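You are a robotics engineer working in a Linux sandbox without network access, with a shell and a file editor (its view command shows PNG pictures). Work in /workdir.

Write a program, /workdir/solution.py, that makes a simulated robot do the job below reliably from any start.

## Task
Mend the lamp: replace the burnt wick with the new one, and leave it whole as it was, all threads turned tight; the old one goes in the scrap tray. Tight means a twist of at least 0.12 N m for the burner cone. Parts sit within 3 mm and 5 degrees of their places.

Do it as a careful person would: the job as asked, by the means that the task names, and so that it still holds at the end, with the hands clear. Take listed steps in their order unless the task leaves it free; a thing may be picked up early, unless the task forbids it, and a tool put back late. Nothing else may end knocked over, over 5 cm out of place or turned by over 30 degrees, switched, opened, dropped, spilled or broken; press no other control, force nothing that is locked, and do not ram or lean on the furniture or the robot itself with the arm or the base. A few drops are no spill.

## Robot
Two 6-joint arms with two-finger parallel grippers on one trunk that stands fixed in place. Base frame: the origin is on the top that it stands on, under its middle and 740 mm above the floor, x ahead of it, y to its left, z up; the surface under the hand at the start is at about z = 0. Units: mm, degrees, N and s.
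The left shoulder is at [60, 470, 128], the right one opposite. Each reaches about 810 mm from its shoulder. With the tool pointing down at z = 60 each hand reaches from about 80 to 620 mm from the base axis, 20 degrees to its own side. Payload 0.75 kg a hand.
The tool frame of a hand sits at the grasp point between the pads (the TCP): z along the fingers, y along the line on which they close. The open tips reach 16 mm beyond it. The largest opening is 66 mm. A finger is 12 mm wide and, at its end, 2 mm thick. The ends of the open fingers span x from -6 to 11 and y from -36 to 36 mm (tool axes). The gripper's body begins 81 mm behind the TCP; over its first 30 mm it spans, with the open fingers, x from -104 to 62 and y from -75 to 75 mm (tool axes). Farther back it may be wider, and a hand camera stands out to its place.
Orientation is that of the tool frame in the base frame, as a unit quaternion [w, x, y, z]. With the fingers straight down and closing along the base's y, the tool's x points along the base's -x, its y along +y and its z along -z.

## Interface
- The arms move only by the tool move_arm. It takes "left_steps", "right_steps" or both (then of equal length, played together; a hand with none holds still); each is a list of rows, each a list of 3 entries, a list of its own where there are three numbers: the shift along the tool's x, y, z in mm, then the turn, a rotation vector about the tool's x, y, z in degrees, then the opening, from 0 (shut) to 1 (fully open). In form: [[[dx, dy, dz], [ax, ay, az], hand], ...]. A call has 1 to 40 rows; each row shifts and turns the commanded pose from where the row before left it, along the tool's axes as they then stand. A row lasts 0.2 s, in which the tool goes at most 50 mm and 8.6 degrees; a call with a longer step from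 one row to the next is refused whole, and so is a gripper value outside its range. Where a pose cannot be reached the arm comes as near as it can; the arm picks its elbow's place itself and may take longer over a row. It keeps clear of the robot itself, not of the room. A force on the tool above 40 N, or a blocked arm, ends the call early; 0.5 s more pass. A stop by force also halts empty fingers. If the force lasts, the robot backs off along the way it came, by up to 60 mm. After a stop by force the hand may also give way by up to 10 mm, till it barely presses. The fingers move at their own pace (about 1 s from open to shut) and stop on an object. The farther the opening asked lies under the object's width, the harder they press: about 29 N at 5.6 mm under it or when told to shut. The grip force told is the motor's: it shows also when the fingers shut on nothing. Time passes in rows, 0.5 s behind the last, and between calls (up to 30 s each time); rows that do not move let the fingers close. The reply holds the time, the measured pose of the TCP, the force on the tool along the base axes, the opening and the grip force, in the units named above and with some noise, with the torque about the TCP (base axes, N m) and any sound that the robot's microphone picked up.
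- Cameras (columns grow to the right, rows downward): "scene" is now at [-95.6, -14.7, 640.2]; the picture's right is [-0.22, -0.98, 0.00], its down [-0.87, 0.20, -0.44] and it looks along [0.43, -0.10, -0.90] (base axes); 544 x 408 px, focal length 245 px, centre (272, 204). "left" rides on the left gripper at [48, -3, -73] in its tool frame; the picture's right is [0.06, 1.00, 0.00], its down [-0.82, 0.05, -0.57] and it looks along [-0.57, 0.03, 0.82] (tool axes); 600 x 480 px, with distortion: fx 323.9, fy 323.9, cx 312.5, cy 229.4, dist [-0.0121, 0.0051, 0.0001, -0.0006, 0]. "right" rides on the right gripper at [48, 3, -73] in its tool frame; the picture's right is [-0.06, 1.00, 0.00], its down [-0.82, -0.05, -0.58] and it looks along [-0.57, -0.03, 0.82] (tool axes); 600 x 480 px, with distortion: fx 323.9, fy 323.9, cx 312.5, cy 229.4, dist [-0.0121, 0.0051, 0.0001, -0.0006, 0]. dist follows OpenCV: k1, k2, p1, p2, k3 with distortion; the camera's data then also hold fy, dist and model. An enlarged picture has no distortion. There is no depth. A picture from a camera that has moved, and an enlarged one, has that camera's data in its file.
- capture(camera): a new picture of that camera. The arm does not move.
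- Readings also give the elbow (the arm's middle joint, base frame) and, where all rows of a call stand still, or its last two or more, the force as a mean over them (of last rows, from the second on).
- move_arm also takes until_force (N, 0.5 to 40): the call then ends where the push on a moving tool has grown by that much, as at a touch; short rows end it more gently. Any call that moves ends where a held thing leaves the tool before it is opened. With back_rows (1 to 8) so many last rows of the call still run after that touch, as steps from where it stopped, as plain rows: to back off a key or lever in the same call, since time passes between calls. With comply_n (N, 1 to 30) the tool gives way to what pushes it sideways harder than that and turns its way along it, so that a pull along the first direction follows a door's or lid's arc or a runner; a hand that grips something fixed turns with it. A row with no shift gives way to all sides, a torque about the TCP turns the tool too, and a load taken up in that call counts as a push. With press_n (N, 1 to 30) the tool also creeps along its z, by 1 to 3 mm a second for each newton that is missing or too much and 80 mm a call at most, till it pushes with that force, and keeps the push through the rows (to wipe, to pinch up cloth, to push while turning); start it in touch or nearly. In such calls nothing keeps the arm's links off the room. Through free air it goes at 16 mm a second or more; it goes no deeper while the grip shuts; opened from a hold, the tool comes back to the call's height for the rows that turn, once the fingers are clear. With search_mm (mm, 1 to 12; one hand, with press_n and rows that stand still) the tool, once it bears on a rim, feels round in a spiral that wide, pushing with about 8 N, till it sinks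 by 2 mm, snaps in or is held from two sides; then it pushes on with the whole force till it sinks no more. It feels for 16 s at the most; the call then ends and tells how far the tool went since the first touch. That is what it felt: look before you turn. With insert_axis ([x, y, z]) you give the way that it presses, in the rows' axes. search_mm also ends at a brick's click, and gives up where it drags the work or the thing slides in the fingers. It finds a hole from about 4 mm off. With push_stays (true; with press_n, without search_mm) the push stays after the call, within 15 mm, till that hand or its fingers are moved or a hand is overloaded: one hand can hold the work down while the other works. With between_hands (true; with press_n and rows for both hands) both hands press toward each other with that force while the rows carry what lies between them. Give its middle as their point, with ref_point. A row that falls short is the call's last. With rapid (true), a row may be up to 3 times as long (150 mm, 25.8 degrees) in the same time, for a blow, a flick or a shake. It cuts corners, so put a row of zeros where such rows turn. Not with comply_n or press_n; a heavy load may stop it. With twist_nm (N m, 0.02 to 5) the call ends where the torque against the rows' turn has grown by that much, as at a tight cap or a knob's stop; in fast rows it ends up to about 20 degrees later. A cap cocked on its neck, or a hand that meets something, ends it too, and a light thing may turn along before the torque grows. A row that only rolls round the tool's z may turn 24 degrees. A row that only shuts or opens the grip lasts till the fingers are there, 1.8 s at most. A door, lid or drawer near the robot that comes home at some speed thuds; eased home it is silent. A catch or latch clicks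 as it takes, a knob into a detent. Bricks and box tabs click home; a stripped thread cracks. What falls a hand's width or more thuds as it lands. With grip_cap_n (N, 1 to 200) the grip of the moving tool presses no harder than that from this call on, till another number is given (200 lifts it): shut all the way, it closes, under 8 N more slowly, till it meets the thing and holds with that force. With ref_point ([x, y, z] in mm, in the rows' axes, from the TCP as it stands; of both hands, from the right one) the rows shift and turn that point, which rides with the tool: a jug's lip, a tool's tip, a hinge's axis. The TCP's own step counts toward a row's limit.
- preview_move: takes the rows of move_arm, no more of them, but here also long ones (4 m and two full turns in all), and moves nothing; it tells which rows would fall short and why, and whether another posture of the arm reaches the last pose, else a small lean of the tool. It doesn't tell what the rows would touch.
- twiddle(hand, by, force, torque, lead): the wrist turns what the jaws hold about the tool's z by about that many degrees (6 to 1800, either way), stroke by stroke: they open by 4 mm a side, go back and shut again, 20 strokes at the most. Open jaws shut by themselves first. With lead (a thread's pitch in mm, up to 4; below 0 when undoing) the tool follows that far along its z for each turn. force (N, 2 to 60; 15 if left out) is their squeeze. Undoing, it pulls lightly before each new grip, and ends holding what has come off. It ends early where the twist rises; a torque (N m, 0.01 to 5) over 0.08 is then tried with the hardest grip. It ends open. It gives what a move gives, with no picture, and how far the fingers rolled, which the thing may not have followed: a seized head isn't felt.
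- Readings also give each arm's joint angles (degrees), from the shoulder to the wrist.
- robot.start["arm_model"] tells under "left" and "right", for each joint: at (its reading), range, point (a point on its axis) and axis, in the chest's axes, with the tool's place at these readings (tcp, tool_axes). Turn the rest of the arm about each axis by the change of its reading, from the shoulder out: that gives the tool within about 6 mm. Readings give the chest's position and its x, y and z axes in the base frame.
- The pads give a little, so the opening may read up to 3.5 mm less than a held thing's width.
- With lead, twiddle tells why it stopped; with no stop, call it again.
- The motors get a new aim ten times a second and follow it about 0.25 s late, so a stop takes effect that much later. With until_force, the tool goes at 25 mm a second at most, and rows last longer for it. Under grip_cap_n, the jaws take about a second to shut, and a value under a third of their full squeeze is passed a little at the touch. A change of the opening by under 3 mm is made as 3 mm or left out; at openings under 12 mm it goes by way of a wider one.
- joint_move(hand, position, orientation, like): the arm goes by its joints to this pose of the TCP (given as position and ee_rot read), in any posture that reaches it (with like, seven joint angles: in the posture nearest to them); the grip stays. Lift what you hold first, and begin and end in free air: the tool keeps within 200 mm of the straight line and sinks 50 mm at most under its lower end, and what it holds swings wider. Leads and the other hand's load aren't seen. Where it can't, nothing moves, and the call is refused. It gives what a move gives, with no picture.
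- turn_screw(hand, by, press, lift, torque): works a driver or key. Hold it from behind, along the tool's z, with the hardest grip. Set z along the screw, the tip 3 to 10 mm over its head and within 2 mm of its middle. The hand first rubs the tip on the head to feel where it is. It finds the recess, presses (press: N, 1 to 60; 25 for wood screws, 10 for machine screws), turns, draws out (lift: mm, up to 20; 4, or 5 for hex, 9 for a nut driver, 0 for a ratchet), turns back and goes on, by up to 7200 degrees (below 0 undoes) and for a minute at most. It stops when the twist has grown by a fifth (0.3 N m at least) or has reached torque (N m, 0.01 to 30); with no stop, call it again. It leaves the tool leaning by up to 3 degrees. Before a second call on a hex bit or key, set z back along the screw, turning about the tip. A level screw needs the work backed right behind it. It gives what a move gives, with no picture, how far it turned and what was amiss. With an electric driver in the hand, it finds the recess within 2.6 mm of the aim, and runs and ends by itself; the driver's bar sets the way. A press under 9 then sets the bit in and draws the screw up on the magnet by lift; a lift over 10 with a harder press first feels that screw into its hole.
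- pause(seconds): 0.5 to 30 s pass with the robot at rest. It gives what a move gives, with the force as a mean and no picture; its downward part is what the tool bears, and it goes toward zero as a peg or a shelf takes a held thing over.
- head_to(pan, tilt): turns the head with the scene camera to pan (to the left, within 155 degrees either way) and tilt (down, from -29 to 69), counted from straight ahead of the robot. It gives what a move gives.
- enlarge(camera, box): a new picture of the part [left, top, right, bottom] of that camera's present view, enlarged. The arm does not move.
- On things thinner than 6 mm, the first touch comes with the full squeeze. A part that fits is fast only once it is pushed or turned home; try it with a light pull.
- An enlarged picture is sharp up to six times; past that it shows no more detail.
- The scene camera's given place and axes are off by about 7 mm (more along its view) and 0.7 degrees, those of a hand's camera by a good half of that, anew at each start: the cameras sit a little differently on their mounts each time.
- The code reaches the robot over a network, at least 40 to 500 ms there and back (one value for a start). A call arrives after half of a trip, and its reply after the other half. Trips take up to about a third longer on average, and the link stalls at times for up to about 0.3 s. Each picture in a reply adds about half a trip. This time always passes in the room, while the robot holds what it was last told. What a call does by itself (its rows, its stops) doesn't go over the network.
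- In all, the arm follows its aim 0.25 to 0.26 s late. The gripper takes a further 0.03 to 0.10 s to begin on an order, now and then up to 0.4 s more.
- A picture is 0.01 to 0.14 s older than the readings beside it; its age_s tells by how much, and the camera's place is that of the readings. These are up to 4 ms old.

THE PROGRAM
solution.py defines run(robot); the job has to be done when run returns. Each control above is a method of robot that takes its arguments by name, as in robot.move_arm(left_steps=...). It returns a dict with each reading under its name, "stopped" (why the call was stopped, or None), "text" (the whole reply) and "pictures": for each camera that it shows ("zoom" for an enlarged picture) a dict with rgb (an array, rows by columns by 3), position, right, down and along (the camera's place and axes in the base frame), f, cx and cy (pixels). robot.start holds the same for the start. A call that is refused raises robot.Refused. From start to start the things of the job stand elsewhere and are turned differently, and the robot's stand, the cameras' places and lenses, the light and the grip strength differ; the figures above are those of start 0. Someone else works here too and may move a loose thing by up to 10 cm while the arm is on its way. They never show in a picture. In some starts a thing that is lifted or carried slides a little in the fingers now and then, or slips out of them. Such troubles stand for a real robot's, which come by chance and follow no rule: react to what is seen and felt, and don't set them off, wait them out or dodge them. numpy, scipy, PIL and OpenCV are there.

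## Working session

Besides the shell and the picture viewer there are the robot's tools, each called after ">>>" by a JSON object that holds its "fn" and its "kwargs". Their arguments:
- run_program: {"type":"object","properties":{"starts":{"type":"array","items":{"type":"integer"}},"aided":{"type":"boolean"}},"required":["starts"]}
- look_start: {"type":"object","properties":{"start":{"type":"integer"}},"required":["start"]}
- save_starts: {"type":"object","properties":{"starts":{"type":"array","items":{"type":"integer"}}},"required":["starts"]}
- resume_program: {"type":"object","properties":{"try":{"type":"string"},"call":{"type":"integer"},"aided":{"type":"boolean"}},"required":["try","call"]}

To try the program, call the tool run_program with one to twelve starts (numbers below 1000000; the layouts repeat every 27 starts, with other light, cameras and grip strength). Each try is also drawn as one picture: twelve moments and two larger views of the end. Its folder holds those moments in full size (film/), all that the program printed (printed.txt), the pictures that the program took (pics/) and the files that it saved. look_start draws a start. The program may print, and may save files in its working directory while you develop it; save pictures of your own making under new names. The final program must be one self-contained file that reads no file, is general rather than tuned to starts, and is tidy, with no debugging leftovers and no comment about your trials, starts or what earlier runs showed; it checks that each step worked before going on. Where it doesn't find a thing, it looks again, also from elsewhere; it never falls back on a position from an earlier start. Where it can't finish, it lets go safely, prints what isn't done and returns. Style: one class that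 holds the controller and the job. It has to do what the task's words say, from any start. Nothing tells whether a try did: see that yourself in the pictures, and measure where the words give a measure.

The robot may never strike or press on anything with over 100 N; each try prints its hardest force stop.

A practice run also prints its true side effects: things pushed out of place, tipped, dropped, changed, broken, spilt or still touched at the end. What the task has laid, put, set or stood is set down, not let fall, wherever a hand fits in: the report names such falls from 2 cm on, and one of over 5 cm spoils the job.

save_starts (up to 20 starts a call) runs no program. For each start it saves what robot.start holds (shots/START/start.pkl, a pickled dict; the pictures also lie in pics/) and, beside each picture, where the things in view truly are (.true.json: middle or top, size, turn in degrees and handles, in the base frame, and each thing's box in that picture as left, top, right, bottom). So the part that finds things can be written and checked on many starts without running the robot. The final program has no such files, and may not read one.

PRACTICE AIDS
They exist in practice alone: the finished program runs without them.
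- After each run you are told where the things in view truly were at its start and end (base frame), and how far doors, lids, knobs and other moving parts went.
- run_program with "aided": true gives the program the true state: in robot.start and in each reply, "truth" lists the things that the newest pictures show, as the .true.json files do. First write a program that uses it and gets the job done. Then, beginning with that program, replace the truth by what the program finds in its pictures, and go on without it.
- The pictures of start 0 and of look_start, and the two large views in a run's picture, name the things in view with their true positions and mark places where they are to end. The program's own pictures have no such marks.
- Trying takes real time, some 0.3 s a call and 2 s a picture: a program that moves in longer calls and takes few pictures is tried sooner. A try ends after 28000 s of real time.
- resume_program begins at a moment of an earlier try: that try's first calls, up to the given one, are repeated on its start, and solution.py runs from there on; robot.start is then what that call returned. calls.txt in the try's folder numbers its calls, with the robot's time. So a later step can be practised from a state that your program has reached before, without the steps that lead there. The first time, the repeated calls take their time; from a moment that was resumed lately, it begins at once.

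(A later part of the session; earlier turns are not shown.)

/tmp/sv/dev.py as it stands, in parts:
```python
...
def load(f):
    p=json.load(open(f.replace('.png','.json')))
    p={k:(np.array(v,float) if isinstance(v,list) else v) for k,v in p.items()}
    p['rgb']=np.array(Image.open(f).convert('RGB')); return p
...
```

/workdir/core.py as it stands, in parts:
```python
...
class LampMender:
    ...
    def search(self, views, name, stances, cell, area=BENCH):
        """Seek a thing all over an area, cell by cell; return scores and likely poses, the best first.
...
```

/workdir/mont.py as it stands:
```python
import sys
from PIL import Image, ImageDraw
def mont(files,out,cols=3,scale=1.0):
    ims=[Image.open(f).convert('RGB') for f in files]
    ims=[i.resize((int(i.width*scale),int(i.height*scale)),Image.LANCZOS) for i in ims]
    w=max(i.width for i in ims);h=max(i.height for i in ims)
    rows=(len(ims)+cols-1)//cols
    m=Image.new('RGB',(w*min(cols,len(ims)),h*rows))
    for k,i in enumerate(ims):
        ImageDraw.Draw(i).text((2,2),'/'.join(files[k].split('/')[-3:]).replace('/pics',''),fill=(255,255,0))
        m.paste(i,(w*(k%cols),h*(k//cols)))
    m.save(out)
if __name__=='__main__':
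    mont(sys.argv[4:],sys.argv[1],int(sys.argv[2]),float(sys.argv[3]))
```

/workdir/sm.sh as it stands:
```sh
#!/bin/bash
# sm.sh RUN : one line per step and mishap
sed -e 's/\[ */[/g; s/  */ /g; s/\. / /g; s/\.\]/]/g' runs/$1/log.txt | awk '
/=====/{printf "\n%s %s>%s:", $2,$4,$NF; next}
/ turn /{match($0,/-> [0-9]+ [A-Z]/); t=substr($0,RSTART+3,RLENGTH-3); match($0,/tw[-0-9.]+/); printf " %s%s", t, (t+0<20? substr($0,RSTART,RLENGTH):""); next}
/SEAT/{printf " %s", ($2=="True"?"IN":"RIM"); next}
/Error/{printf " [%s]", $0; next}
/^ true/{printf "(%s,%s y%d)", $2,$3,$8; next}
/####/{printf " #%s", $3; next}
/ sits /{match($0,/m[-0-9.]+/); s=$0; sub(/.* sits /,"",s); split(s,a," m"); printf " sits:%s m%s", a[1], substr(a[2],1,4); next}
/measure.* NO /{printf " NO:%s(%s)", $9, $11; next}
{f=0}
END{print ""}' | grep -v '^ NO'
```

View /workdir/runs/036_start238/film.png

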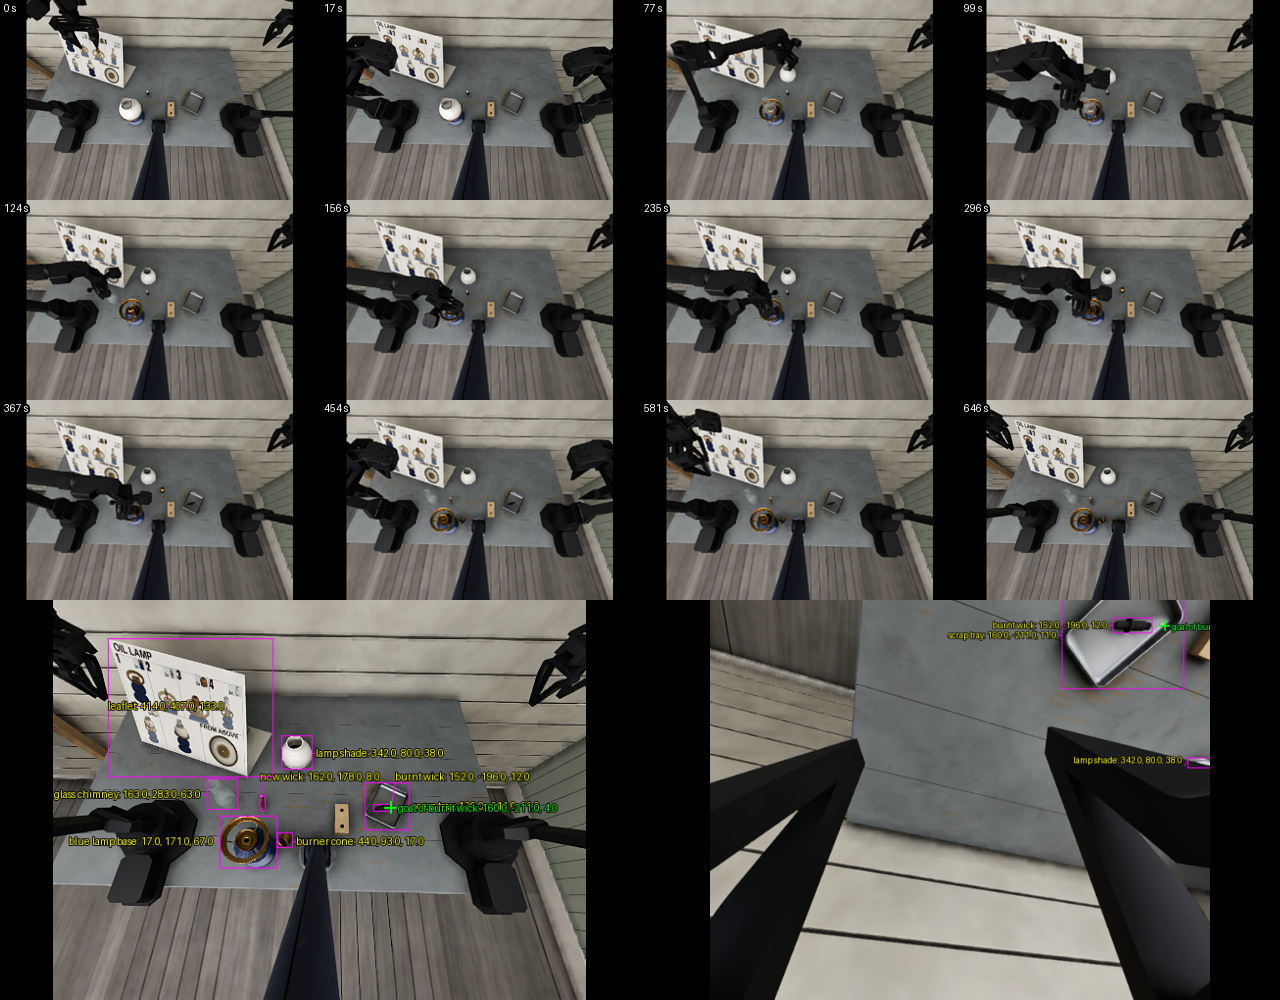

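```bash
cd /workdir && sed -n 262,276p runs/036_start238/calls.txt | cut -c1-400; ls runs/036_start238/pics | sed -n 90,104p; python3 - <<'E'
import pickle
L=pickle.load(open('runs/036_start238/log.pkl','rb'))
print(type(L), len(L))
try:
    print(L.keys())
except Exception as e:
    print(type(L[0]), L[0].keys() if hasattr(L[0],'keys') else L[0])
E
cat dbg.py | head -80
```

```text
262 418.2 s move_arm
263 419.3 s move_arm
264 420.3 s move_arm
265 421.3 s move_arm
266 422.3 s move_arm
267 423.7 s move_arm
268 425.8 s move_arm
269 427.2 s move_arm
270 428.6 s move_arm
271 428.7 s capture
272 430.1 s move_arm
273 433.7 s move_arm
274 434.9 s move_arm
275 439.9 s move_arm
276 441.1 s move_arm
264_left.png
267_left.json
267_left.png
270_left.json
270_left.png
277_left.json
277_left.png
282_left.json
282_left.png
284_left.json
284_left.png
293_left.json
293_left.png
308_left.json
308_left.png
<class 'dict'> 4
dict_keys(['points', 'log', 'records', 'last'])
import pickle, copy, time, traceback, functools
np.set_printoptions(precision=1, suppress=True, linewidth=200)
LOG = open('log.txt', 'w')
def say(*a):
    print(*a, file=LOG, flush=True)


class Spy:
    def __init__(self, robot):
        self.robot, self.start, self.Refused = robot, robot.start, robot.Refused
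        self.log, self.shots, self.truth = [('start', {}, self.lean(robot.start))], 0, {}
        self.note(robot.start)

    @staticmethod
    def lean(r):
        d = dict(r)
        d['pictures'] = {c: {a: b for a, b in p.items() if a != 'rgb'} for c, p in r.get('pictures', {}).items()}
        d.pop('arm_model', None)
        return d

    def note(self, r):
        for t in r.get('truth') or []:
            if 'centre' in t: self.truth[t['name']] = t

    def __getattr__(self, name):
        def call(**kw):
            r = getattr(self.robot, name)(**kw)
            self.log.append((name, kw, self.lean(r)))
            self.note(r)
            self.shots += bool(r.get('pictures'))
            if r.get('stopped') or name not in ('move_arm', 'capture', 'enlarge') or 'out of reach' in r['text'] or 'sound' in r['text'].lower():
                say('   !! call', len(self.log) - 1, name, '|', r.get('stopped'), '|', ' '.join(l for l in r['text'].splitlines() if not l.startswith(('left_', 'right_', 'chest', 'head', 'clock')))[:300])
            return r
        return call


TRUE = {'lamp': 'blue lamp base', 'cone': 'burner cone', 'chimney': 'glass chimney', 'shade': 'lamp shade', 'tray': 'scrap tray'}
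class Dev(LampMender):
    KEEP = ('state', 'covariance', 'slot', 'things', 'shapes', 'joints', 'on_lamp', 'lamp_hand')

    def __init__(self, robot):
        self.records = []
        super().__init__(Spy(robot))

    def stamp(self):
        return 'c%d t%.0f' % (len(self.robot.log) - 1, self.reading['clock'])

    def view_of(self, camera, picture):
        view = super().view_of(camera, picture)
        view.shot = self.robot.shots
        self.record(view, 'snap', ())
        return view

    def record(self, view, what, args):
        d = {k: copy.deepcopy(getattr(self, k)) for k in self.KEEP}
        d['reading'] = Spy.lean(self.reading)
        self.records.append(dict(self=d, shot=view.shot, camera=view.camera, what=what, args=args, call=len(self.robot.log) - 1, truth=dict(self.robot.truth)))

    def true_of(self, name):
        t = self.robot.truth.get(TRUE.get(name, name))
        return 'true %s z%.0f tilt %s yaw %s' % (np.array(t['centre'][:2]), t['foot_top_z'][0], t['tilt'], t['yaw']) if t else ''

    def best_fit(self, *a):
        self.last_fit = super().best_fit(*a); return self.last_fit

    def sits(self, view, name):
        self.record(view, 'sits', (name,)); r = super().sits(view, name); f = self.last_fit
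        say('     ', self.stamp(), 'shot', view.shot, 'sits', name, r, f and 'm%.2f q%.2f s%.0f d%s' % (f.merit, f.quality, f.strain, (f.state - self.state)[self.slot[name]]), self.true_of(name), '|', self.true_of('lamp')); return r

    def in_tray(self, hand, name):
        r = super().in_tray(hand, name); say('      in_tray', r, self.true_of(name)); return r

    def attempt(self, action, *a):
        def logged(*a):
            try: action(*a)
            except Exception: say(traceback.format_exc()); raise
        return super().attempt(logged, *a)

    def recover(self, name):
        say('  #### recover', name); return super().recover(name)
```

```bash
cd /workdir && python3 - <<'E'
import pickle, numpy as np
np.set_printoptions(precision=1, suppress=True, linewidth=200)
L=pickle.load(open('runs/036_start238/log.pkl','rb'))['log']
for i in range(260,274):
    n,kw,r=L[i]
    rows=kw.get('left_steps')
    t={x['name']:(x['centre'],x.get('tilt'),x.get('yaw')) for x in r.get('truth') or [] if 'centre' in x and x['name'] in('blue lamp base','burner cone','new wick')}
    print(i,n,len(rows or []),r['clock'],r['left_position'],r['left_contact_force'],r['left_grip_width'],r['left_grasp_force'],rows and round(rows[-1][2]*66,1), np.array(r['left_joint angles']), t if n=='capture' else '')
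    if i in (267,268,269,270): print('     ', [l for l in r['text'].splitlines() if not l.startswith(('left_','right_','chest','head','clock'))])
E
ls runs/036_start238/pics/*.png | awk -F/ '{print $NF}' | tr '\n' ' '; ls runs/036_start238/film
```

```text
260 move_arm 2 416.2 [62.1, 142.6, 153.0] [0.5, 6.1, -7.5] 33.0 24.7 0.0 [ 87.4  -4.9   0.  110.3   3.8  73.4 148.1] 
261 move_arm 2 417.2 [62.8, 141.3, 152.5] [1.5, -10.0, 4.9] 33.0 25.4 0.0 [ 87.5  -4.9   0.  110.4   3.5  72.9 148.1] 
262 move_arm 2 418.2 [61.4, 142.3, 148.5] [1.4, -11.1, 4.0] 33.0 25.2 0.0 [ 87.5  -4.9   0.  111.2   3.9  72.  148.4] 
263 move_arm 2 419.3 [62.3, 143.1, 146.8] [0.1, 12.6, -5.2] 33.0 24.6 0.0 [ 87.6  -4.5   0.  111.1   3.5  72.4 148.5] 
264 move_arm 2 420.3 [64.6, 141.1, 146.1] [-0.1, -12.3, 7.8] 33.0 24.8 0.0 [ 87.2  -4.6   0.  111.3   3.5  71.6 148.4] 
265 move_arm 2 421.3 [64.7, 140.2, 145.5] [-1.0, -4.3, 16.0] 33.0 24.6 0.0 [ 87.2  -4.6   0.  111.4   3.6  71.2 148.4] 
266 move_arm 2 422.3 [64.7, 140.2, 145.5] [0.4, 1.1, -1.5] 33.0 24.7 0.0 [ 87.2  -4.6   0.  111.4   3.6  71.1 148.4] 
267 move_arm 3 423.7 [64.5, 137.9, 150.4] [-0.3, 0.3, 2.6] 50.2 0.6 50.0 [ 87.1  -5.    0.  110.9   3.6  71.1 148.4] 
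      ["left joints allow a turn about the tool's z of: [320.0, -20.0]"]
268 move_arm 7 425.8 [63.7, 136.9, 177.2] [1.7, -0.5, -9.4] 50.0 0.1 50.0 [ 87.1  -5.7   0.  106.5   3.8  76.8 148.6] 
      ["left joints allow a turn about the tool's z of: [320.0, -20.0]", 'heard: thud']
269 move_arm 3 427.2 [63.9, 136.6, 177.9] [-0.2, -2.9, -7.3] 66.0 0.0 66.0 [ 87.1  -5.7   0.  106.4   3.8  76.8 148.6] 
      ["left joints allow a turn about the tool's z of: [320.0, -20.0]"]
270 move_arm 4 428.6 [61.9, 140.5, 182.5] [0.9, 12.3, -6.4] 66.0 0.0 66.0 [ 88.   -5.7   0.  105.4   2.9  79.  149.5] 
      ["left joints allow a turn about the tool's z of: [320.0, -20.0]"]
000_left.png 000_right.png 000_scene.png 005_left.png 007_left.png 009_left.png 013_right.png 016_right.png 017_scene.png 023_left.png 025_left.png 033_left.png 041_left.png 055_left.png 059_left.png 063_left.png 068_left.png 074_left.png 088_left.png 094_left.png 096_left.png 099_left.png 106_left.png 113_left.png 125_left.png 133_left.png 147_left.png 155_left.png 165_left.png 167_left.png 170_left.png 184_left.png 188_left.png 191_left.png 197_left.png 203_left.png 204_left.png 221_left.png 225_left.png 227_left.png 230_left.png 235_left.png 237_left.png 242_left.png 264_left.png 267_left.png 270_left.png 277_left.png 282_left.png 284_left.png 293_left.png 308_left.png 316_left.png 318_left.png 320_left.png 323_right.png 326_right.png 327_scene.png 332_left.png 335_left.png 341_left.png 351_left.png 353_left.png 355_left.png 358_right.png 360_right.png 361_scene.png 365_left.png 369_left.png 373_left.png 382_left.png 385_left.png 387_left.png 390_right.png 392_right.png 393_scene.png 397_left.png 400_left.png 408_left.png 00_0s.png
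01_17s.png
02_77s.png
03_99s.png
04_124s.png
05_156s.png
06_235s.png
07_296s.png
08_367s.png
09_454s.png
10_581s.png
11_646s.pngTraceback (most recent call last):
  File "<stdin>", line 8, in <module>
KeyError: 'clock'
```

```bash
cd /workdir && python3 mont.py v.png 2 1 runs/036_start238/pics/284_left.png runs/036_start238/pics/293_left.png runs/036_start238/pics/308_left.png runs/036_start238/pics/320_left.png; cat moved.sh; sed -n 1,40p moved.py
```

```text
export OMP_NUM_THREADS=1 OPENBLAS_NUM_THREADS=1
python3 moved.py $(seq 0 2 26) > o1.txt 2>&1 & python3 moved.py $(seq 1 2 26) > o2.txt 2>&1; wait
cat o1.txt o2.txt | awk '{k=$2" "$3" "($3=="ok"?$4:$(NF-4)" "$(NF-3)" "$(NF-2)); c[k]++} END{for(k in c) print c[k],k}' | sort -k2
from fake import *
import copy,io,contextlib,os
REP=int(os.environ.get('REP',4)); ONLY=os.environ.get('ONLY')
for n in map(int,sys.argv[1:]):
    f=Fake(n); m=Dry(f); f.m=m; f.twists=0; m.T=layout(n); m.note=[]
    m.prepare(); f.start=None
    for si,(name,place) in enumerate(STEPS):
        if place=='lamp' and (not ONLY or ONLY in name):
            for rep in range(REP):
                rng=np.random.default_rng([n,si,rep])
                k=copy.deepcopy(m); k.note=[]
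                p0,A=k.pose(name); del k.things[name]; r=k.bands(name)[0][:,0].max()
                for _ in range(500):
                    p=p0+k.about(2,rng.uniform(0,360))@(rng.uniform(40,100),0,0)
                    if min(k.room(np.array([p+z*UP for z in (2,10,20)])))>r+12 and p[0]>-40+r: break
                k.put(name,p,A); t=time.time(); t0=k.robot.t
                with contextlib.redirect_stdout(io.StringIO()) as out: ok=k.attempt(k.bring,name,place)
                picks=[x for x in k.note if x[:1] in 'LR' and x]
                print(n,name.replace(' ',''),'ok' if ok else 'FAIL',len(picks),'%.0fs'%(time.time()-t),'r%d'%rep,p[:2],*picks[:4],out.getvalue().strip()[-45:],flush=True)
        m.bring(name,place)
```

View /workdir/v.png

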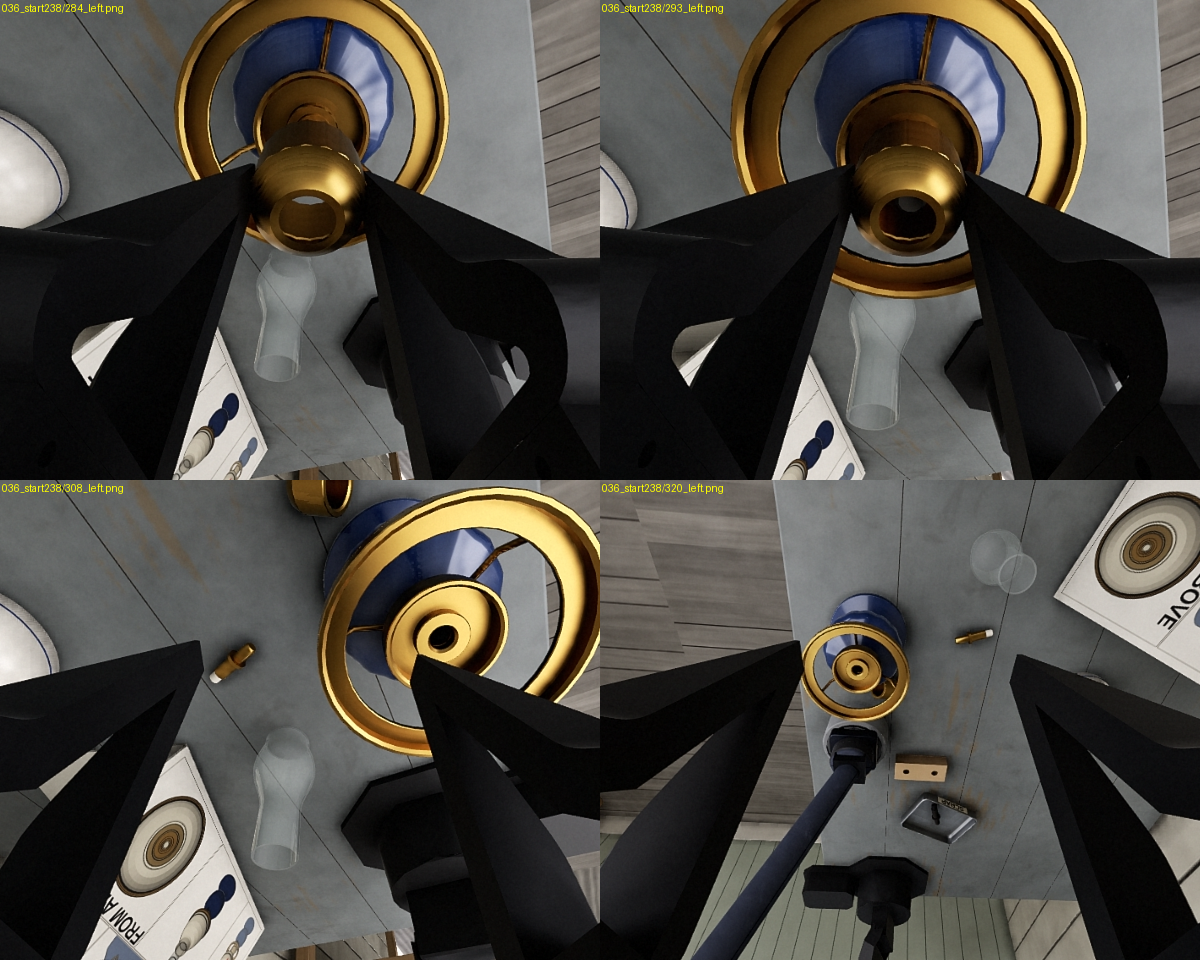

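```bash
cd /workdir && cat > an9.py <<'E'
import pickle, glob, re, numpy as np, os
np.set_printoptions(precision=1, suppress=True, linewidth=200)
out=[]
for d in sorted(glob.glob('runs/0[23]*_start*')):
    if not os.path.exists(d+'/log.pkl') or not os.path.exists(d+'/log.txt'): continue
    try: L=pickle.load(open(d+'/log.pkl','rb'))['log']
    except Exception as e: continue
    T=open(d+'/log.txt').read().splitlines()
    step=None; last=None
    for k,l in enumerate(T):
        if '=====' in l: step=' '.join(l.split()[3:])
        m=re.search(r'c(\d+) t\d+ +feel',l)
        if m: last=int(m.group(1)); fl=l
        if 'SEAT True' in l and step=='cone lamp' and last and last+3<len(L):
            h='left' if 'left_steps' in L[last][1] else 'right'
            try:
                p=[np.array(L[last+i][2][h+'_position']) for i in range(3)]
            except KeyError: continue
            err=re.search(r'err \[([^\]]*)\]',fl).group(1).split()
            out.append((np.linalg.norm(p[2]-p[1]),d[5:],p[2]-p[1],np.array(err,float),L[last][2][h+'_contact_force'][2],L[last+2][2][h+'_grip_width'],'thud' in L[last+3][2]['text']))
print(len(out))
for o in sorted(out,key=lambda o:-o[0])[:14]: print('%.1f'%o[0],*o[1:])
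E=np.array([o[3] for o in out]); print('err z pct',np.percentile(E[:,2],[0,10,50,90,97,100]),'xy',np.percentile(np.hypot(E[:,0],E[:,1]),[0,10,50,90,97,100]))
print('high'); 
for o in sorted(out,key=lambda o:-o[3][2])[:8]: print('%.1f'%o[0],*o[1:])
E
python3 an9.py
```

```text
84
5.4 036_start238 [-0.2 -2.3  4.9] [ 2.2 -1.9  2.4] 16.0 50.2 True
2.0 036_start69 [-1.7 -0.3 -1. ] [ 1.4 -1.   2.2] 11.3 49.8 False
1.9 025_start21 [-1.8 -0.3  0.6] [ 0.8 -1.   1.7] 13.5 50.6 False
1.8 024_start5 [-1.8  0.3  0.3] [-3.8 -2.7  1.6] 11.1 49.8 False
1.7 024_start12 [1.6 0.3 0.6] [ 2.7 -1.5  1.8] 15.7 50.1 False
1.3 024_start17 [ 1.2  0.4 -0.2] [-2.1 -0.8  0.8] 16.9 50.2 False
1.0 024_start18 [ 1.   0.3 -0.1] [0.5 0.1 0.3] 9.6 50.6 False
1.0 026_start21 [-1.  -0.1  0.1] [-0.6 -0.4  1.1] 13.2 49.6 False
1.0 027_start74 [ 0.  -0.8  0.6] [ 1.5 -0.4  0.1] 4.7 50.0 False
1.0 028_start11 [ 0.7  0.7 -0.1] [-0.1 -0.1  0.6] 6.7 49.8 False
0.9 027_start35 [-0.9  0.  -0.1] [0.2 0.  0.2] 14.4 50.4 False
0.9 024_start11 [-0.7 -0.5  0. ] [0.7 0.4 0.7] 7.4 49.8 False
0.8 031_start105 [-0.7  0.4  0.2] [-0.2 -0.4  0.5] 16.0 50.1 False
0.8 026_start56 [-0.8  0.   0.1] [ 2.2 -1.5  0.6] 14.3 49.9 False
err z pct [-2.6 -0.1  0.7  1.9  2.2  2.4] xy [0.  0.3 0.8 2.6 3.2 4.7]
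high
5.4 036_start238 [-0.2 -2.3  4.9] [ 2.2 -1.9  2.4] 16.0 50.2 True
0.4 025_start23 [0.  0.  0.4] [ 0.9 -1.2  2.3] 5.1 50.2 False
0.2 027_start54 [-0.2 -0.1  0. ] [ 0.7 -0.3  2.2] 19.0 49.5 False
2.0 036_start69 [-1.7 -0.3 -1. ] [ 1.4 -1.   2.2] 11.3 49.8 False
0.2 024_start6 [-0.2 -0.1  0. ] [-0.3 -0.2  2.1] 5.3 50.3 False
0.1 031_start5 [0.  0.1 0.1] [2.3 1.5 2.1] 12.2 49.9 False
0.2 025_start31 [-0.2  0.   0.1] [ 0.4 -1.   1.9] 4.8 50.3 False
0.1 025_start41 [ 0.   0.1 -0.1] [-0.4 -0.7  1.9] 11.3 50.2 False
```

```bash
cd /workdir && python3 - <<'E'
import pickle, glob, numpy as np, os
for d in sorted(glob.glob('runs/0[123]*_start*')):
    if not os.path.exists(d+'/log.pkl'): continue
    try: L=pickle.load(open(d+'/log.pkl','rb'))['log']
    except Exception as e: continue
    prev=None
    for i,(n,kw,r) in enumerate(L):
        for t in r.get('truth') or []:
            if t['name']=='blue lamp base' and 'centre' in t:
                c=np.array(t['centre'][:2])
                if prev is not None and np.linalg.norm(c-prev)>15: print(d,i,prev,c,t['tilt'],t['yaw'])
                prev=c
E
```

```text
runs/017_start1 323 [ 52. 204.] [231. 408.] 1 -12.0
runs/017_start1 325 [231. 408.] [211. 366.] 1 -27.0
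runs/017_start1 327 [211. 366.] [133. 305.] 0 -57.0
runs/017_start1 329 [133. 305.] [ 61. 291.] 1 -82.0
runs/017_start15 297 [195.  21.] [175.   3.] 0 14.0
runs/017_start15 400 [179.  -1.] [199.  11.] 1 42.0
runs/017_start15 499 [198.   5.] [168.  27.] 0 78.0
runs/017_start2 261 [103. 150.] [126. 152.] 0 40.0
runs/017_start2 368 [122. 158.] [151. 162.] 0 166.0
runs/017_start24 280 [ 58. 148.] [ 89. 129.] 2 -14.0
runs/024_start19 345 [132. 114.] [134.  96.] 0 -57.0
runs/027_start74 427 [186.  -6.] [159.  16.] 0 -32.0
runs/027_start74 469 [159.  16.] [160.  34.] 0 -22.0
runs/027_start74 886 [161.  26.] [161.  47.] 0 -15.0
runs/027_start74 908 [161.  47.] [140.  58.] 0 -22.0
runs/036_start238 267 [ 67. 139.] [ 41. 153.] 23 -113.0
runs/036_start238 268 [ 41. 153.] [ 17. 171.] 0 -115.0
```

```bash
cd /workdir && cat > an10.py <<'E'
import pickle, numpy as np, sys
np.set_printoptions(precision=1, suppress=True, linewidth=200)
L=pickle.load(open('runs/%s/log.pkl'%sys.argv[1],'rb'))['log']
for i in range(int(sys.argv[2]),int(sys.argv[3])):
    n,kw,r=L[i]
    if n!='move_arm': continue
    h='left' if 'left_steps' in kw else 'right'
    t={x['name'].split()[-1]:(x['centre'],x.get('foot_top_z'),x.get('tilt'),x.get('yaw')) for x in r.get('truth') or [] if 'centre' in x and x['name'] in('blue lamp base','burner cone','new wick')}
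    print(i,r['clock'],r[h+'_position'],r[h+'_contact_force'],r[h+'_grip_width'],' '.join('%s %s z%s t%s y%s'%(k,np.array(v[0][:2]),np.array(v[1]),v[2],v[3]) for k,v in t.items()))
E
python3 an10.py 036_start238 255 271
```

```text
255 411.6 [62.4, 141.7, 157.9] [-0.2, -2.8, -5.0] 33.0 base [ 67. 139.] z[  0. 134.] t0 y-95.0 wick [ 66. 139.] z[100. 152.] t0 y49.0 cone [ 67. 139.] z[129. 163.] t2 y120.0
257 413.2 [62.8, 142.1, 155.7] [1.4, -1.4, 6.8] 33.0 base [ 67. 139.] z[  0. 134.] t0 y-95.0 wick [ 66. 139.] z[100. 152.] t0 y49.0 cone [ 68. 139.] z[127. 160.] t2 y121.0
258 414.2 [60.9, 142.1, 152.2] [-0.8, -1.7, 5.8] 33.0 base [ 67. 139.] z[  0. 134.] t0 y-95.0 wick [ 66. 139.] z[100. 152.] t0 y49.0 cone [ 65. 139.] z[123. 157.] t2 y121.0
259 415.2 [63.7, 142.8, 150.4] [-1.1, 9.7, -3.8] 33.0 base [ 67. 139.] z[  0. 134.] t0 y-95.0 wick [ 66. 139.] z[100. 152.] t0 y49.0 cone [ 69. 140.] z[122. 155.] t1 y121.0
260 416.2 [62.1, 142.6, 153.0] [0.5, 6.1, -7.5] 33.0 base [ 67. 139.] z[  0. 134.] t0 y-95.0 wick [ 66. 139.] z[100. 152.] t0 y49.0 cone [ 67. 140.] z[124. 157.] t1 y121.0
261 417.2 [62.8, 141.3, 152.5] [1.5, -10.0, 4.9] 33.0 base [ 67. 139.] z[  0. 134.] t0 y-95.0 wick [ 66. 139.] z[100. 152.] t0 y49.0 cone [ 68. 138.] z[124. 157.] t2 y120.0
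262 418.2 [61.4, 142.3, 148.5] [1.4, -11.1, 4.0] 33.0 base [ 67. 139.] z[  0. 134.] t0 y-95.0 wick [ 66. 139.] z[100. 152.] t0 y49.0 cone [ 66. 139.] z[120. 153.] t2 y121.0
263 419.3 [62.3, 143.1, 146.8] [0.1, 12.6, -5.2] 33.0 base [ 67. 139.] z[  0. 134.] t0 y-95.0 wick [ 66. 139.] z[100. 152.] t0 y49.0 cone [ 67. 140.] z[119. 151.] t1 y121.0
264 420.3 [64.6, 141.1, 146.1] [-0.1, -12.3, 7.8] 33.0 base [ 67. 139.] z[  0. 134.] t0 y-95.0 wick [ 67. 138.] z[100. 152.] t0 y49.0 cone [ 69. 138.] z[118. 151.] t2 y121.0
265 421.3 [64.7, 140.2, 145.5] [-1.0, -4.3, 16.0] 33.0 base [ 67. 139.] z[  0. 134.] t0 y-95.0 wick [ 67. 138.] z[100. 152.] t0 y49.0 cone [ 69. 137.] z[118. 150.] t1 y121.0
266 422.3 [64.7, 140.2, 145.5] [0.4, 1.1, -1.5] 33.0 base [ 67. 139.] z[  0. 134.] t0 y-95.0 wick [ 67. 138.] z[100. 152.] t0 y49.0 cone [ 69. 137.] z[118. 150.] t1 y121.0
267 423.7 [64.5, 137.9, 150.4] [-0.3, 0.3, 2.6] 50.2 base [ 41. 153.] z[ -5. 169.] t23 y-113.0 wick [162. 178.] z[-6. 22.] t97 y93.0 cone [ 72. 109.] z[111. 164.] t148 y65.0
268 425.8 [63.7, 136.9, 177.2] [1.7, -0.5, -9.4] 50.0 base [ 17. 171.] z[  0. 134.] t0 y-115.0 wick [162. 178.] z[-6. 22.] t97 y93.0 cone [44. 95.] z[-10.  45.] t124 y8.0
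269 427.2 [63.9, 136.6, 177.9] [-0.2, -2.9, -7.3] 66.0 base [ 17. 171.] z[  0. 134.] t0 y-115.0 wick [162. 178.] z[-6. 22.] t97 y93.0 cone [44. 93.] z[-9. 44.] t125 y3.0
270 428.6 [61.9, 140.5, 182.5] [0.9, 12.3, -6.4] 66.0 base [ 17. 171.] z[  0. 134.] t0 y-115.0 wick [162. 178.] z[-6. 22.] t97 y93.0 cone [44. 93.] z[-9. 44.] t125 y3.0
```

```bash
cd /workdir && cat > an11.py <<'E'
import pickle, glob, re, numpy as np, os
np.set_printoptions(precision=1, suppress=True, linewidth=200)
out=[]
def tr(r):
    t={x['name']:x for x in r.get('truth') or [] if 'centre' in x}
    if 'burner cone' not in t or 'blue lamp base' not in t: return None
    c,b=t['burner cone'],t['blue lamp base']
    return np.r_[np.subtract(c['centre'][:2],b['centre'][:2]),c['centre'][2]-16,c['tilt']]
for d in sorted(glob.glob('runs/0[23]*_start*')):
    if not os.path.exists(d+'/log.pkl') or not os.path.exists(d+'/log.txt'): continue
    try: L=pickle.load(open(d+'/log.pkl','rb'))['log']
    except Exception as e: continue
    T=open(d+'/log.txt').read().splitlines()
    step=None; last=None
    for k,l in enumerate(T):
        if '=====' in l: step=' '.join(l.split()[3:])
        m=re.search(r'c(\d+) t\d+ +feel',l)
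        if m: last=int(m.group(1)); fl=l
        if 'SEAT' in l and step=='cone lamp' and last and last+3<len(L):
            a,b=tr(L[last][2]),tr(L[last+2][2])
            if a is None or b is None: continue
            err=np.array(re.search(r'err \[([^\]]*)\]',fl).group(1).split(),float)
            out.append((a[2],d[5:],l.split()[1],err,a,b))
print(len(out))
for o in sorted(out,key=lambda o:-o[0])[:26]: print(*o[1:])
print(np.unique([o[0] for o in out],return_counts=True))
E
python3 an11.py
```

```text
96
027_start74 True [ 1.5 -0.4  0.1] [  4.   3. 124. 159.] [  1.   1. 121. 180.]
027_start74 False [0.6 0.8 9.1] [  2.   4. 122. 168.] [  2.   3. 157. 168.]
027_start74 False [ 0.6  0.4 11.4] [  0.   1. 121. 180.] [ -1.   1. 153. 179.]
027_start74 False [-0.4  0.6 11.6] [ -1.   1. 121. 180.] [  1.  -3. 150. 178.]
027_start74 False [-0.4  0.8  9.2] [  0.   2. 121. 180.] [  0.   0. 152. 178.]
027_start74 False [-0.2  0.3 11.2] [ -1.   1. 121. 180.] [ -1.   0. 153. 179.]
027_start74 False [-0.3  0.3  8.6] [  1.   2. 121. 176.] [ -1.   1. 162. 176.]
027_start74 False [-0.1  0.3 11.5] [  0.   1. 121. 179.] [ -1.   0. 150. 178.]
027_start74 False [-0.1  0.2 11.6] [  0.   2. 121. 180.] [  0.   1. 149. 179.]
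023_start20 False [1.3 1.2 5.5] [  1.   1. 120.   4.] [  1.   0. 165.   4.]
025_start47 False [0.8 0.9 3. ] [  1.   1. 119.   1.] [ -1.   1. 167.   1.]
023_start10 True [-0.7 -2.4  1.5] [ -1.  -3. 118.   1.] [ -2.  -3. 118.   2.]
024_start12 True [ 2.7 -1.5  1.8] [  3.  -1. 118.   1.] [  4.  -1. 117.   4.]
024_start5 True [-3.8 -2.7  1.6] [ -4.  -1. 118.   3.] [  0.   0. 116.   0.]
024_start6 True [-0.3 -0.2  2.1] [  0.   1. 118.   1.] [  0.   0. 116.   0.]
025_start23 True [ 0.9 -1.2  2.3] [  0.  -1. 118.   1.] [  0.   0. 116.   0.]
025_start31 True [ 0.4 -1.   1.9] [  0.   0. 118.   1.] [  0.   0. 116.   0.]
026_start22 True [ 0.5 -0.5  1.7] [  1.  -1. 118.   2.] [  0.   0. 116.   0.]
026_start69 False [-0.6  0.2  3. ] [  0.   0. 118.   4.] [ -2.   0. 166.   2.]
027_start41 True [ 2.2 -0.4  1.9] [  3.   0. 118.   1.] [  3.   2. 117.   5.]
031_start5 True [2.3 1.5 2.1] [  2.   3. 118.   2.] [  0.   0. 116.   0.]
032_start9 True [ 1.3 -1.6  1.9] [  2.  -2. 118.   0.] [  0.   0. 116.   0.]
036_start238 True [ 2.2 -1.9  2.4] [  2.  -2. 118.   1.] [ 31. -44. 122. 148.]
024_start16 True [2.6 0.2 0.1] [  0.   0. 117.   1.] [  0.   0. 116.   0.]
024_start19 True [-2.2 -0.5  1.6] [  0.   0. 117.   1.] [  0.   0. 116.   0.]
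025_start13 True [-0.2 -1.4  1.5] [  1.   0. 117.   1.] [  0.   0. 116.   0.]
(array([116., 117., 118., 119., 120., 121., 122., 124.]), array([63, 10, 12,  1,  1,  7,  1,  1]))
```

```bash
cd /workdir; ./sm.sh 036_start227 | cut -c1-260; grep -n -B7 -A1 "####" runs/036_start227/log.txt | sed -e 's/\[ */[/g; s/  */ /g; s/\. / /g; s/\.\]/]/g' | cut -c1-190
```

```text
c15 shade>table:
c44 chimney>table:
c71 cone>table: 39 T([214,57] y-95) 299 T([214,57] y-95) 300 T([214,57] y-95) 171 T([214,58] y-95)
c164 burnt>tray:
c232 new>lamp: IN sits:new wick True m0.47
c280 cone>lamp: IN 279 T([213,61] y-94) 280 T([212,61] y-95)  167 F([211,61] y-94) 9 Ttw0.23([211,61] y-94) 6 Ttw0.25([211,61] y-94) sits:cone True m0.50
c380 chimney>lamp: RIM RIM #lamp NO:chimney(m0.17) RIM #lamp RIM IN sits:chimney True m0.53
c565 shade>lamp: IN sits:shade True m0.77
370- choose left 0.2 [213.5 57 227.5] z [0.0, 0.0, -1.0]
371- c444 t752 travel left tcp [92.7 11.1 292.9] err [1.4 -1.4 3.4] F [0.9, 5.5, -0.7] Tz -0.07 w 32.6 q [-87 26 41 1 113 -13]
372- c445 t752 shot 72 rec 154 left measure chimney ok m0.45 q0.46 s1 [92.9 13.2 177.3] d[0.2 -0.1 0 ] inhand [2.5 -0.2 115.5] rot [0.2 -0.1] true [91 15] z178 tilt 0 yaw -117.0
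373- choose left 0.2 [213.4 57 227.5] z [0.0, 0.0, -1.0]
374- c446 t756 travel left tcp [212.3 54.4 269.1] err [-1.3 -1.4 -10.4] F [7.7, -23.1, 10.8] Tz 0.03 w 32.5 q [-70 20 55 -0 106 3]
375- c447 t756 shot 73 rec 156 left measure lamp ok m0.53 q0.53 s0 [212.6 59.6 -0 ] d[0.1 -0.1 0 ] true [212 61] z0 tilt 0 yaw -94.0
376- c451 t761 move*4 left tcp [213.1 55.6 280.5] err [-0.5 0 1 ] F [2.5, -10.5, 8.4] Tz 0.09 w 32.5 q [-70 19 54 0 107 3]
377: #### recover lamp
378- c455 t768 move*1 left tcp [214.8 50.3 290.6] err [0.4 -7.3 -26.3] F [-7.6, 22.3, -14.9] Tz -0.05 w 32.5 q [-70 24 45 0 114 4]
--
405- choose left 0.2 [215.8 58.1 227.5] z [0.0, 0.0, -1.0]
406- c490 t832 travel left tcp [94.4 12 290.6] err [0.8 -1.6 1.1] F [0.6, 13.7, -5.9] Tz -0.01 w 32.5 q [-86 26 42 0 113 -13]
407- c491 t832 shot 81 rec 172 left measure chimney ok m0.26 q0.28 s6 [91.9 18.6 163.1] d[4.3 -0 12 ] inhand [6.8 -0.3 127.6] rot [0.2 1.5] true [91 12] z161 tilt 3 yaw -116.0
408- choose left 0.3 [216 57.3 239.7] z [0.01, -0.02, -1.0]
409- c492 t836 travel left tcp [217.3 57.7 284.9] err [1.9 -0.2 -6.8] F [7.9, -21.7, 11.7] Tz -0.01 w 32.5 q [-70 19 54 1 106 4]
410- c493 t836 shot 82 rec 174 left measure lamp ok m0.54 q0.54 s0 [214.9 60.7 -0 ] d[0 -0.1 0 ] true [212 61] z0 tilt 0 yaw -94.0
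411- c495 t839 move*2 left tcp [215.9 58.6 292.7] err [0.5 0.7 0.9] F [2.9, -6.9, 2.3] Tz -0.02 w 32.5 q [-70 18 53 0 107 4]
412: #### recover lamp
413- c497 t843 move*1 left tcp [214.8 58.3 292.8] err [-0.1 -2.6 -12.1] F [-6.3, 18.3, -13.8] Tz 0.01 w 32.5 q [-70 18 54 0 106 4]
```

```bash
cd /workdir && ./sm.sh 036_start229 | cut -c1-260; grep -n -B9 -A6 "#### recover new" runs/036_start229/log.txt | sed -e 's/\[ */[/g; s/  */ /g; s/\. / /g; s/\.\]/]/g' | cut -c1-200
```

```text
c13 shade>table:
c43 chimney>table:
c70 cone>table: 40 T([134,180] y-86) 300 T([134,180] y-86) 300 T([135,180] y-87) 170 T([134,181] y-87)
c154 burnt>tray:
c217 new>lamp: IN sits:new wick False None true [134 180] z100 tilt 0 yaw -20.0 | true [134 181] z0 tilt 0 yaw -87.0 m #new sits:new wick True m0.45 IN sits:new wick True m0.48
c312 cone>lamp: NO:cone(m0.05) #cone sits:cone False m0.16 IN 280 T([131,180] y-87) 279 T([129,181] y-87)  164 F([129,181] y-87) 8 Ttw0.17([129,181] y-87) 5 Ttw0.33([129,181] y-86) sits:cone True m0.50
c468 chimney>lamp: IN sits:chimney True m0.52
c506 shade>lamp: IN sits:shade True m0.75
245- c253 t461 feel 6.9 left tcp [129.9 169 154.2] err [-0.9 -0.2 9.4] F [1.6, -0.9, 5.6] Tz 0.0 w 10.9 q [-75 10 95 -0 104 5]
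246- c254 t462 feel 4.4 left tcp [129.9 168.9 150.4] err [-0.9 -0.3 5.7] F [0.4, -2.0, 5.8] Tz -0.02 w 10.9 q [-75 11 96 0 103 5]
247- c255 t463 feel 1.9 left tcp [130.1 168.9 148.9] err [-0.7 -0.3 4.2] F [0.2, -1.9, 7.5] Tz -0.01 w 10.9 q [-75 11 96 0 103 5]
248- c256 t464 feel -0.6 left tcp [130 169 148.8] err [-0.7 -0.2 4 ] F [0.5, -6.0, 14.5] Tz 0.0 w 10.9 q [-75 11 96 -0 103 5]
249- SEAT True
250- relax: F [0.5, -6.0, 14.5] Tz 0.0 moved [0.6 0.2 0.1]
251- c259 t470 move*1 left tcp [133.3 169.4 191 ] err [2.7 0.2 -1.2] F [0.0, -0.6, -6.8] Tz 0.01 w 27.9 q [-75 9 90 1 111 5]
252- c261 t472 shot 49 rec 117 left measure lamp ok m0.69 q0.69 s0 [129.5 176.7 0 ] d[0 0.4 -0 ] true [134 181] z0 tilt 0 yaw -87.0
253- c261 t472 shot 49 sits new wick False None true [134 180] z100 tilt 0 yaw -20.0 | true [134 181] z0 tilt 0 yaw -87.0
254: #### recover new wick
255- c263 t476 move*1 left tcp [133.2 167.9 223.4] err [0.4 -1.3 0.3] F [0.2, 0.6, -7.3] Tz 0.03 w 65.9 q [-75 9 84 1 117 5]
256- c266 t481 travel left tcp [123.7 191.9 225.7] err [-1.9 0.8 1.7] F [3.4, -10.6, 4.7] Tz -0.03 w 65.9 q [-74 -15 106 -2 89 0]
257- c267 t481 shot 50 rec 120 left measure lamp ok m0.67 q0.68 s0 [129.6 177 0 ] d[0.1 0.3 0 ] true [134 181] z0 tilt 0 yaw -87.0
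258- c267 t481 shot 50 sits new wick True m0.45 q0.70 s2 d[-0 0.7 1.7 0.8 0.3 0 ] true [134 180] z100 tilt 0 yaw -20.0 | true [134 181] z0 tilt 0 yaw -87.0
259- grasp left 0.0 z [0.0, -0.0, -1.0] hover 40 lift 46
260- c269 t485 travel left tcp [130.3 175.3 186.8] err [0.1 0.2 0.8] F [-1.4, -1.1, 5.2] Tz 0.01 w 65.9 q [-74 -11 110 -1 81 1]
```

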